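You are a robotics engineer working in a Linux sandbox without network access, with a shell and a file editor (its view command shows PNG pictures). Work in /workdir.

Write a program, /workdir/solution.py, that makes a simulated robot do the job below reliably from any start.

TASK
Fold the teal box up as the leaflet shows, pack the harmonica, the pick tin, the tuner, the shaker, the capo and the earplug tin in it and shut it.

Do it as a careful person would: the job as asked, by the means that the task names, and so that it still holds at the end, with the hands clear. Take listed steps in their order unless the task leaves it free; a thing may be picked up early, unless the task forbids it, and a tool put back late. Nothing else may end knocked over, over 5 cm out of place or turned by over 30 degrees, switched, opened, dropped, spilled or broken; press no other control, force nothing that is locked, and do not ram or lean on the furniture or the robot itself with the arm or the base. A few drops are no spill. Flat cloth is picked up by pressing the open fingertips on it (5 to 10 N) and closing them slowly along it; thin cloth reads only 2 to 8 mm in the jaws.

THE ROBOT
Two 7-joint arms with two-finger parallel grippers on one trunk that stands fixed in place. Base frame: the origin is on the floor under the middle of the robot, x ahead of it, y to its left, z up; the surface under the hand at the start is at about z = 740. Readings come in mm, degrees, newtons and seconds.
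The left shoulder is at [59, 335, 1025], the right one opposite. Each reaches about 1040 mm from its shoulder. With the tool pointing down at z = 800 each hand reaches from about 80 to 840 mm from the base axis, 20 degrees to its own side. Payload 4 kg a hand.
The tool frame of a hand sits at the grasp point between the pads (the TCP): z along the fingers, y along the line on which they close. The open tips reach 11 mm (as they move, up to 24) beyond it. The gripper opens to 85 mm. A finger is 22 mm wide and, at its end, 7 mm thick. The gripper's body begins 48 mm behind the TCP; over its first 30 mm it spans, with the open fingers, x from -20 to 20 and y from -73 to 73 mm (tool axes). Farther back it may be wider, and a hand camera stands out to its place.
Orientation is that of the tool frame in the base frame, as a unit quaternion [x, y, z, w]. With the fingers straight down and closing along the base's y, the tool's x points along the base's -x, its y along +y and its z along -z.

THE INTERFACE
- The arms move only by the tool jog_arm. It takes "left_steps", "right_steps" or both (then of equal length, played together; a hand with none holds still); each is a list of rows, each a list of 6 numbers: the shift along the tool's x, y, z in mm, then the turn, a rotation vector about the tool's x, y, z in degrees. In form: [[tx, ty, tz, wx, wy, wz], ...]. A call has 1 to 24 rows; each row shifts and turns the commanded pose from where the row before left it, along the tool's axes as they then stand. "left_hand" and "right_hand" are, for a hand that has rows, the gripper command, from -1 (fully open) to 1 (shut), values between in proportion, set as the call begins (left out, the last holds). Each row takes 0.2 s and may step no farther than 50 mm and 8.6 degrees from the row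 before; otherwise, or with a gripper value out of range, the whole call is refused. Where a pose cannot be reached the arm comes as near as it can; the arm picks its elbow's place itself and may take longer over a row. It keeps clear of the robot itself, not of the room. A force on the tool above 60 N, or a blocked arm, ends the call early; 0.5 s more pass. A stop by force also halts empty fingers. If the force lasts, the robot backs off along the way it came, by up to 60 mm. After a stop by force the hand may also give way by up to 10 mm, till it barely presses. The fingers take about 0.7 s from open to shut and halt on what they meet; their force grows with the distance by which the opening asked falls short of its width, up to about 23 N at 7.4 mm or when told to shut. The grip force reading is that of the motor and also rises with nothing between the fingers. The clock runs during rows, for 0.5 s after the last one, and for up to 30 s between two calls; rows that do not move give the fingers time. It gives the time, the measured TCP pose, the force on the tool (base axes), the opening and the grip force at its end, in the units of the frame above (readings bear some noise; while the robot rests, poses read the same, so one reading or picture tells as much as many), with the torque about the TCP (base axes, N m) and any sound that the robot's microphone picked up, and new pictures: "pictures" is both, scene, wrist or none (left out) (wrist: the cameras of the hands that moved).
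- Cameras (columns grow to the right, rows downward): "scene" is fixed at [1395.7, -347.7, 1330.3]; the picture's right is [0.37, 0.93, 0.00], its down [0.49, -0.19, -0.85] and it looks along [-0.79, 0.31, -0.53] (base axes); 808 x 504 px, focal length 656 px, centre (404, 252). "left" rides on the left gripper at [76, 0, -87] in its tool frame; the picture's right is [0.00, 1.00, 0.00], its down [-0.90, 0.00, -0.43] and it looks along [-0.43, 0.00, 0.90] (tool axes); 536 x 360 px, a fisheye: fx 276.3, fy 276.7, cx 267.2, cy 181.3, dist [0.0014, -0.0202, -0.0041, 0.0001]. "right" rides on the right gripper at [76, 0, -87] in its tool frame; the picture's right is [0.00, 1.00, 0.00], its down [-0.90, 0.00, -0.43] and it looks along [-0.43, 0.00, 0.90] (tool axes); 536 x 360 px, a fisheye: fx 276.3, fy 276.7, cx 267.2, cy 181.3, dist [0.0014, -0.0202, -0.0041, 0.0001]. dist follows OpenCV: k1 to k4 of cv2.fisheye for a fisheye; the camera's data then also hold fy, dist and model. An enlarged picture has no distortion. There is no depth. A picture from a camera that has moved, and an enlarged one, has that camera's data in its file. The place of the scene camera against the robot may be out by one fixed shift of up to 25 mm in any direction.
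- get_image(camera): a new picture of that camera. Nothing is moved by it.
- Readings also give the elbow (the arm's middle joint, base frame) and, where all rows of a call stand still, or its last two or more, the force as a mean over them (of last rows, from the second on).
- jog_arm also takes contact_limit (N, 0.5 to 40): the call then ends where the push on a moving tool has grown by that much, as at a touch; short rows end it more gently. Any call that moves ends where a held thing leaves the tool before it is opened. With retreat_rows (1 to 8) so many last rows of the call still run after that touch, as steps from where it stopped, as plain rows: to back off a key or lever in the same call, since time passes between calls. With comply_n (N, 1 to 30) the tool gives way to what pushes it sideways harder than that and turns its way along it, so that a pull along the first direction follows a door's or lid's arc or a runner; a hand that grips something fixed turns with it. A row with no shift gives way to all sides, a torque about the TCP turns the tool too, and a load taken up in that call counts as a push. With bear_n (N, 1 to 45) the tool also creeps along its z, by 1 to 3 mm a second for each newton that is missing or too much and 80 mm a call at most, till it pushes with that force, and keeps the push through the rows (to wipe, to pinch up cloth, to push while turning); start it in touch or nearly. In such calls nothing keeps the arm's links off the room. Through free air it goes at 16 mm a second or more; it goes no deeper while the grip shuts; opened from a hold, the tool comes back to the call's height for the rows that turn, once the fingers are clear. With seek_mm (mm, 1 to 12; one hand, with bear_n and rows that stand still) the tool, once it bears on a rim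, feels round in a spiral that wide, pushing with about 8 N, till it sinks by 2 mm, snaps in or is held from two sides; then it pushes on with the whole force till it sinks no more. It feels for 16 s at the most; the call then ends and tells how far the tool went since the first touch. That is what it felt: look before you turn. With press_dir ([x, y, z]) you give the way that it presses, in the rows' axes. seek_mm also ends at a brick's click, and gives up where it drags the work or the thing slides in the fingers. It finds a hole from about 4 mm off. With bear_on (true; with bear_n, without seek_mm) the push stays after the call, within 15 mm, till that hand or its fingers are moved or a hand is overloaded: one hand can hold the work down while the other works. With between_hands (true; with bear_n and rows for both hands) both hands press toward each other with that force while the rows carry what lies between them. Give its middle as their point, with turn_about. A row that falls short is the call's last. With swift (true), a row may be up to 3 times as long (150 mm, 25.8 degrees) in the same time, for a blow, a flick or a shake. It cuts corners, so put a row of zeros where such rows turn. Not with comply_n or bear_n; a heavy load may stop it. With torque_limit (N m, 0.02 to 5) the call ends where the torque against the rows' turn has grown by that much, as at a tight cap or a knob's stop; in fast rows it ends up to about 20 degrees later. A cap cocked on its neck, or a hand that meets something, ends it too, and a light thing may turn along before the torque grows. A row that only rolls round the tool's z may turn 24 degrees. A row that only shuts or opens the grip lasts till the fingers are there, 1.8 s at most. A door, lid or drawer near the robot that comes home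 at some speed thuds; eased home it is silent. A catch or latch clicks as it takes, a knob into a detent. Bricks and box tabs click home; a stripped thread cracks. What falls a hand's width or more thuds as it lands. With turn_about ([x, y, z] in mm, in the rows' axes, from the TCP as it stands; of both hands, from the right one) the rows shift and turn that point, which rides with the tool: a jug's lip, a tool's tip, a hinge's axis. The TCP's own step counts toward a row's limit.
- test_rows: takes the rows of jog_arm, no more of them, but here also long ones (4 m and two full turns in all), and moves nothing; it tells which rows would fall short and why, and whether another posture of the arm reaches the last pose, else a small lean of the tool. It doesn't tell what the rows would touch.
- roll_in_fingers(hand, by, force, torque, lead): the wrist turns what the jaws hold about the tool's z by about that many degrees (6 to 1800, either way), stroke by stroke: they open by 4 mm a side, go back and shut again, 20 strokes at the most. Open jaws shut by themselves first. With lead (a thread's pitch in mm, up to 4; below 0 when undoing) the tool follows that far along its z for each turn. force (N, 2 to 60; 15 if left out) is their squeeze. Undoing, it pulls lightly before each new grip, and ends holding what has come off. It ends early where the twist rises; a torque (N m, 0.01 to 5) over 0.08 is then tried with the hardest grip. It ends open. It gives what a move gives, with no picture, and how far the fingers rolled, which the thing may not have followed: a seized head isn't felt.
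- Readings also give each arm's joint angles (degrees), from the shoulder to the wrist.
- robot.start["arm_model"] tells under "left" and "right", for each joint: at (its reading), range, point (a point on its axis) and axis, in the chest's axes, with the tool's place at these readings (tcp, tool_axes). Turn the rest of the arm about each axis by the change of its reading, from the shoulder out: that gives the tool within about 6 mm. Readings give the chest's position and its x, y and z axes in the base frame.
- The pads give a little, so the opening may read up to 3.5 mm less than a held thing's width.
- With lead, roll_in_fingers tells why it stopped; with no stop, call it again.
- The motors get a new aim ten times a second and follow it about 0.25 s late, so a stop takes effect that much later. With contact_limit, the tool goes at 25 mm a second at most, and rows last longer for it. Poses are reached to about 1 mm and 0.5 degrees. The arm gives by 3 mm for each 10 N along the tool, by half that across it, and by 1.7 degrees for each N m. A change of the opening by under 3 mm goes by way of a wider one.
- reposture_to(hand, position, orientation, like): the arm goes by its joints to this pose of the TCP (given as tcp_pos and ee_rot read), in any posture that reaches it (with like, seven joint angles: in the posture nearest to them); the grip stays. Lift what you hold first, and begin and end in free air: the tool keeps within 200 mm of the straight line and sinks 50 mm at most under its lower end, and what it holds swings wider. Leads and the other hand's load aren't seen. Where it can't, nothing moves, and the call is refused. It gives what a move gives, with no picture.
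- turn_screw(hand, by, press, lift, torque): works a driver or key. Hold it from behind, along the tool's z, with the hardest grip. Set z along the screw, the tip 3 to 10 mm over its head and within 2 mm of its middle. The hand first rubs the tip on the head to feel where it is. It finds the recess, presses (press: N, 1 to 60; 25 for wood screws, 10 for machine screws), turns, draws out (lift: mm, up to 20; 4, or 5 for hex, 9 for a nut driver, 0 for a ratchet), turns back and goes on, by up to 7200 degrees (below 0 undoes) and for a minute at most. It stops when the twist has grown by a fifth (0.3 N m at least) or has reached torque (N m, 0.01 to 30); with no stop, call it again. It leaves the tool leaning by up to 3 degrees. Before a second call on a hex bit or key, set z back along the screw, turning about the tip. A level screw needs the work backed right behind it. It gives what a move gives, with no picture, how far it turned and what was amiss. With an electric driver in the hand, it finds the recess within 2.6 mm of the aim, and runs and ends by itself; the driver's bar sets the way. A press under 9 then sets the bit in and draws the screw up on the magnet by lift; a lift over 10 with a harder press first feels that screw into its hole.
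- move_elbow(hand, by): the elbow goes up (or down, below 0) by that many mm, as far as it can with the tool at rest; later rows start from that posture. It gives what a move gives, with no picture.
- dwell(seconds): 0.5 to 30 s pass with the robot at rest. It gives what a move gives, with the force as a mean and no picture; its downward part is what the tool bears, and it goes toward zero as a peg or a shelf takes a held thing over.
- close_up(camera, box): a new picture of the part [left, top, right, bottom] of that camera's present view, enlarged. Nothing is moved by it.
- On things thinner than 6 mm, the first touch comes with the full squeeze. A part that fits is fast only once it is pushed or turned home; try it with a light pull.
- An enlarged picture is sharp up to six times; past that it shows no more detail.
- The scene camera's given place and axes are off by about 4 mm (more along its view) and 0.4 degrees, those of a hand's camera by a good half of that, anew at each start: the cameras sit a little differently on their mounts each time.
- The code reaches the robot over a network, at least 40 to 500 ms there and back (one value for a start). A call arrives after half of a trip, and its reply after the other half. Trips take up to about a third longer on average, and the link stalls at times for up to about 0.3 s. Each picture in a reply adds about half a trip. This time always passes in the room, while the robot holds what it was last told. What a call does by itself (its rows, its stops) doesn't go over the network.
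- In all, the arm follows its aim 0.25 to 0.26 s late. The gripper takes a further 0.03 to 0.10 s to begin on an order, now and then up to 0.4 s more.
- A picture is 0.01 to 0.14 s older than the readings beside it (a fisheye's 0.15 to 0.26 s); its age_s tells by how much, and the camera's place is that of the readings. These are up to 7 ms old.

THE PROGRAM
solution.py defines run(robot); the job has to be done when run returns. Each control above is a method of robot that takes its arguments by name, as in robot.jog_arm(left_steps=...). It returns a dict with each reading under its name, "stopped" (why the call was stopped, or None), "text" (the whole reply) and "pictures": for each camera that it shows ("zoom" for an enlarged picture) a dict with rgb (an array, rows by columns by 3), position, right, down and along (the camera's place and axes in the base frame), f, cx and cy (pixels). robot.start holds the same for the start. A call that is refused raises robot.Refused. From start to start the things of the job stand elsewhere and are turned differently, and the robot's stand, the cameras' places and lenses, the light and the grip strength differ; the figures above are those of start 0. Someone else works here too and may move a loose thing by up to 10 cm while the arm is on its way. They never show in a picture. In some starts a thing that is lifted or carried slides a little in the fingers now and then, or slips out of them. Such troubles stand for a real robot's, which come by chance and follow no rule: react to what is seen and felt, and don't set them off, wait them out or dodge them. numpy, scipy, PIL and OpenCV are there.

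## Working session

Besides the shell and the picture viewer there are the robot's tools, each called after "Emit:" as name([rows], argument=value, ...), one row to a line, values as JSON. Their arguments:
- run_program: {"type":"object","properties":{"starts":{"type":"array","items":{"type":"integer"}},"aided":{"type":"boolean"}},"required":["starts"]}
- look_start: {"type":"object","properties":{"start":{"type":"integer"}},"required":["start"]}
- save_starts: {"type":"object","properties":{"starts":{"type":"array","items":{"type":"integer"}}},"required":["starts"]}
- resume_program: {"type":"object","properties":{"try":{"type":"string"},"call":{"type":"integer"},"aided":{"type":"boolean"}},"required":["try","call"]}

Start 0 reads:
time: 0.0
left_tcp_pos: [511.9, 182.2, 987.5]
left_ee_rot: [0.0, 1.0, 0.0, 0.001]
left_contact_force: [0.3, 0.7, -0.1]
left_wrist_torque: [0.01, -0.02, 0.02]
left_gripper_width: 85.0
left_gripper_force: 0.0
left_joint angles: [-8.8, 32.0, -44.1, 83.7, 22.6, 73.4, 142.7]
left_elbow: [275.1, 370.8, 1386.4]
right_tcp_pos: [416.4, -194.9, 1080.0]
right_ee_rot: [0.0, 1.0, 0.0, 0.0]
right_contact_force: [0.5, -0.4, -0.1]
right_wrist_torque: [0.0, -0.02, 0.01]
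right_gripper_width: 85.2
right_gripper_force: 0.0
right_joint angles: [-28.7, 22.4, -71.0, 88.0, 21.2, 84.7, 137.1]
right_elbow: [187.4, -412.5, 1416.1]
chest position: [0.1, -0.2, 1025.0]
chest axes: [[1.0, -0.0002, 0.0], [0.0002, 1.0, 0.0], [0.0, 0.0, 1.0]]
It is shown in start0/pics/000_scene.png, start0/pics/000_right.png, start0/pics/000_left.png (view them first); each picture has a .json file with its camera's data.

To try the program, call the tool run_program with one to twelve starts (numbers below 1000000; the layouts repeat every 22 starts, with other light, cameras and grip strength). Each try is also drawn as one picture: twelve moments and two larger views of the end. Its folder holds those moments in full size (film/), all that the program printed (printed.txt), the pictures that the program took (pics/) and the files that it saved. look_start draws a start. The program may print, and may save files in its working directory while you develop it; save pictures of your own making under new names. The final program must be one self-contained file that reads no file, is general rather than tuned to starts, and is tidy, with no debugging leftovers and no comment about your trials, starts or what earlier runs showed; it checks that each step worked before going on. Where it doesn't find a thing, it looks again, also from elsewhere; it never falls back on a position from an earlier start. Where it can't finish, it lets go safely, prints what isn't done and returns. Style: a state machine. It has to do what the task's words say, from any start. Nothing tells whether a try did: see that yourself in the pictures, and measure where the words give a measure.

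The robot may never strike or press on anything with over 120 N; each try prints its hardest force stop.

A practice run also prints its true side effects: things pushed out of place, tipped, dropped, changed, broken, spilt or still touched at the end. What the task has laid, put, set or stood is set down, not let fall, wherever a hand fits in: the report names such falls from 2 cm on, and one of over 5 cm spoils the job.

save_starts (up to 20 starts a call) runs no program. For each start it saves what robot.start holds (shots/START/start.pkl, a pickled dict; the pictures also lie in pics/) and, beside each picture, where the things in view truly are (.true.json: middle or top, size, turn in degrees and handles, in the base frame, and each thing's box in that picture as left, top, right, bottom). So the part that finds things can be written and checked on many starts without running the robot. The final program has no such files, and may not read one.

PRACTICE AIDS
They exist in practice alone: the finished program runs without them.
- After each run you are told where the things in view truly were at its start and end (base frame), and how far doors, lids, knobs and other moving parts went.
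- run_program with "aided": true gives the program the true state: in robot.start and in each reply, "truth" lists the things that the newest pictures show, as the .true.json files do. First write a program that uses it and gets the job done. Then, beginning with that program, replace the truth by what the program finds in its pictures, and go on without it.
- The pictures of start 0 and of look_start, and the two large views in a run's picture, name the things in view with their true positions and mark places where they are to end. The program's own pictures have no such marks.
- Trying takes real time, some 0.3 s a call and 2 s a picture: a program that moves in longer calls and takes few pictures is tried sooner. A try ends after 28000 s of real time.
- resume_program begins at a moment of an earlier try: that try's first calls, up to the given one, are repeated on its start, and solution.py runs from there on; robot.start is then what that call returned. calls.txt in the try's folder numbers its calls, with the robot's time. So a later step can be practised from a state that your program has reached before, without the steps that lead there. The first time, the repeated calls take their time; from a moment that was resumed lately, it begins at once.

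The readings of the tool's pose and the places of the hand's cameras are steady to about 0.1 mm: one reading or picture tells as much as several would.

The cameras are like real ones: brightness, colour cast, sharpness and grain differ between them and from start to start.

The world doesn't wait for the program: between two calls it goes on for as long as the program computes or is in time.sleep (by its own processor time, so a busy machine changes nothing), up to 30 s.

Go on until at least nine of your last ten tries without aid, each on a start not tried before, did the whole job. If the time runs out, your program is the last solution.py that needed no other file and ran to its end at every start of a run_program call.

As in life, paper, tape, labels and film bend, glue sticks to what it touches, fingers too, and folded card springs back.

```bash
cd /workdir && ls -laR . | head -50 && cat start0/pics/*.json; nproc; free -g; python3 -c "import cv2, scipy, numpy; print(cv2.__version__, scipy.__version__, numpy.__version__)"
```

```text
.:
total 16
drwxr-xr-x  4 agent agent 4096 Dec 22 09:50 .
drwxr-xr-x 22 root  root  4096 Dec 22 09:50 ..
drwxr-xr-x  2 agent agent 4096 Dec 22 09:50 pics
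drwxr-xr-x  3 agent agent 4096 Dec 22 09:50 start0

./pics:
total 8
drwxr-xr-x 2 agent agent 4096 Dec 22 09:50 .
drwxr-xr-x 4 agent agent 4096 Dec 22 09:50 ..

./start0:
total 12
drwxr-xr-x 3 agent agent 4096 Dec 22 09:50 .
drwxr-xr-x 4 agent agent 4096 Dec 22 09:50 ..
drwxr-xr-x 2 agent agent 4096 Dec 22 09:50 pics

./start0/pics:
total 1128
drwxr-xr-x 2 agent agent   4096 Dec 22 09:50 .
drwxr-xr-x 3 agent agent   4096 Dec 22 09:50 ..
-rw-r--r-- 1 agent agent    270 Jan  1  1970 000_left.json
-rw-r--r-- 1 agent agent 289026 Jan  1  1970 000_left.png
-rw-r--r-- 1 agent agent    268 Jan  1  1970 000_right.json
-rw-r--r-- 1 agent agent 281664 Jan  1  1970 000_right.png
-rw-r--r-- 1 agent agent    194 Jan  1  1970 000_scene.json
-rw-r--r-- 1 agent agent 560763 Jan  1  1970 000_scene.png
{"position": [435.8, 182.0, 1075.3], "right": [-0.0005, 1.0, 0.0007], "down": [0.9019, 0.0002, 0.4318], "along": [0.4318, 0.0009, -0.9019], "f": 276.3, "cx": 267.2, "cy": 181.3, "fy": 276.7, "dist": [0.0014, -0.0202, -0.0041, 0.0001], "model": "fisheye", "age_s": 0.242}{"position": [340.5, -194.7, 1166.0], "right": [-0.0, 1.0, 0.001], "down": [0.9023, -0.0004, 0.4311], "along": [0.4311, 0.0009, -0.9023], "f": 276.3, "cx": 267.2, "cy": 181.3, "fy": 276.7, "dist": [0.0014, -0.0202, -0.0041, 0.0001], "model": "fisheye", "age_s": 0.166}{"position": [1395.7, -347.7, 1330.3], "right": [0.366, 0.9306, 0.0], "down": [0.4936, -0.1941, -0.8478], "along": [-0.7889, 0.3102, -0.5304], "f": 656.1, "cx": 404.0, "cy": 252.0, "age_s": 0.1}2
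               total        used        free      shared  buff/cache   available
Mem:               3           0           3           0           0           3
Swap:              0           0           0
4.12.0 1.16.1 2.3.5
```

View /workdir/start0/pics/000_scene.png

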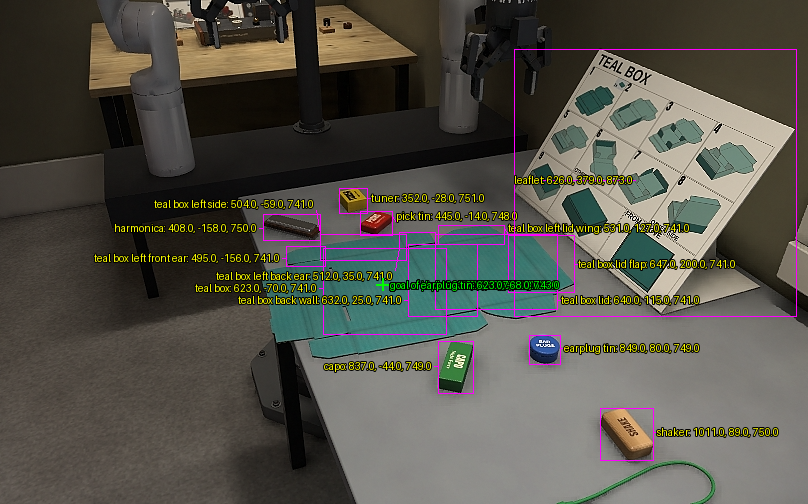

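View /workdir/start0/pics/000_right.png

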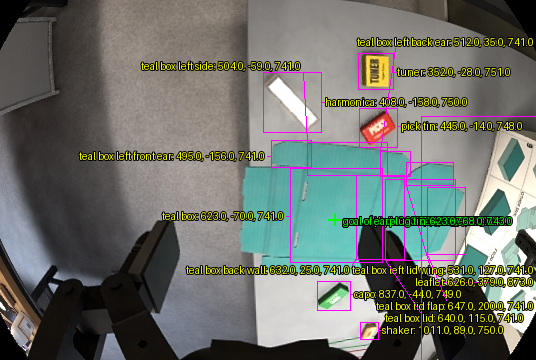

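View /workdir/start0/pics/000_left.png

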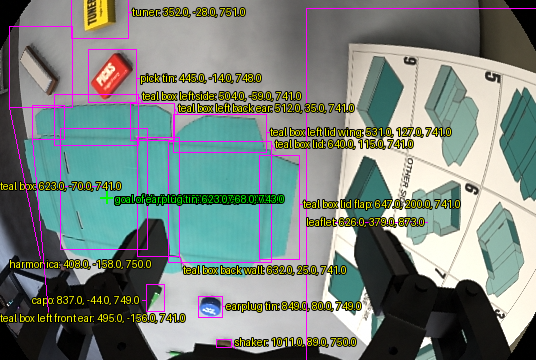

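Emit:
save_starts(starts=[0,1,2,3,4,5,6,7,8,9,10,11])

```text
shots/0: start.pkl, pics/000_scene.true.json, pics/000_right.true.json, pics/000_left.true.json
shots/1: start.pkl, pics/000_scene.true.json, pics/000_right.true.json, pics/000_left.true.json
shots/2: start.pkl, pics/000_scene.true.json, pics/000_right.true.json, pics/000_left.true.json
shots/3: start.pkl, pics/000_scene.true.json, pics/000_right.true.json, pics/000_left.true.json
shots/4: start.pkl, pics/000_scene.true.json, pics/000_right.true.json, pics/000_left.true.json
shots/5: start.pkl, pics/000_scene.true.json, pics/000_right.true.json, pics/000_left.true.json
shots/6: start.pkl, pics/000_scene.true.json, pics/000_right.true.json, pics/000_left.true.json
shots/7: start.pkl, pics/000_scene.true.json, pics/000_right.true.json, pics/000_left.true.json
shots/8: start.pkl, pics/000_scene.true.json, pics/000_right.true.json, pics/000_left.true.json
shots/9: start.pkl, pics/000_scene.true.json, pics/000_right.true.json, pics/000_left.true.json
shots/10: start.pkl, pics/000_scene.true.json, pics/000_right.true.json, pics/000_left.true.json
shots/11: start.pkl, pics/000_scene.true.json, pics/000_right.true.json, pics/000_left.true.json
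```

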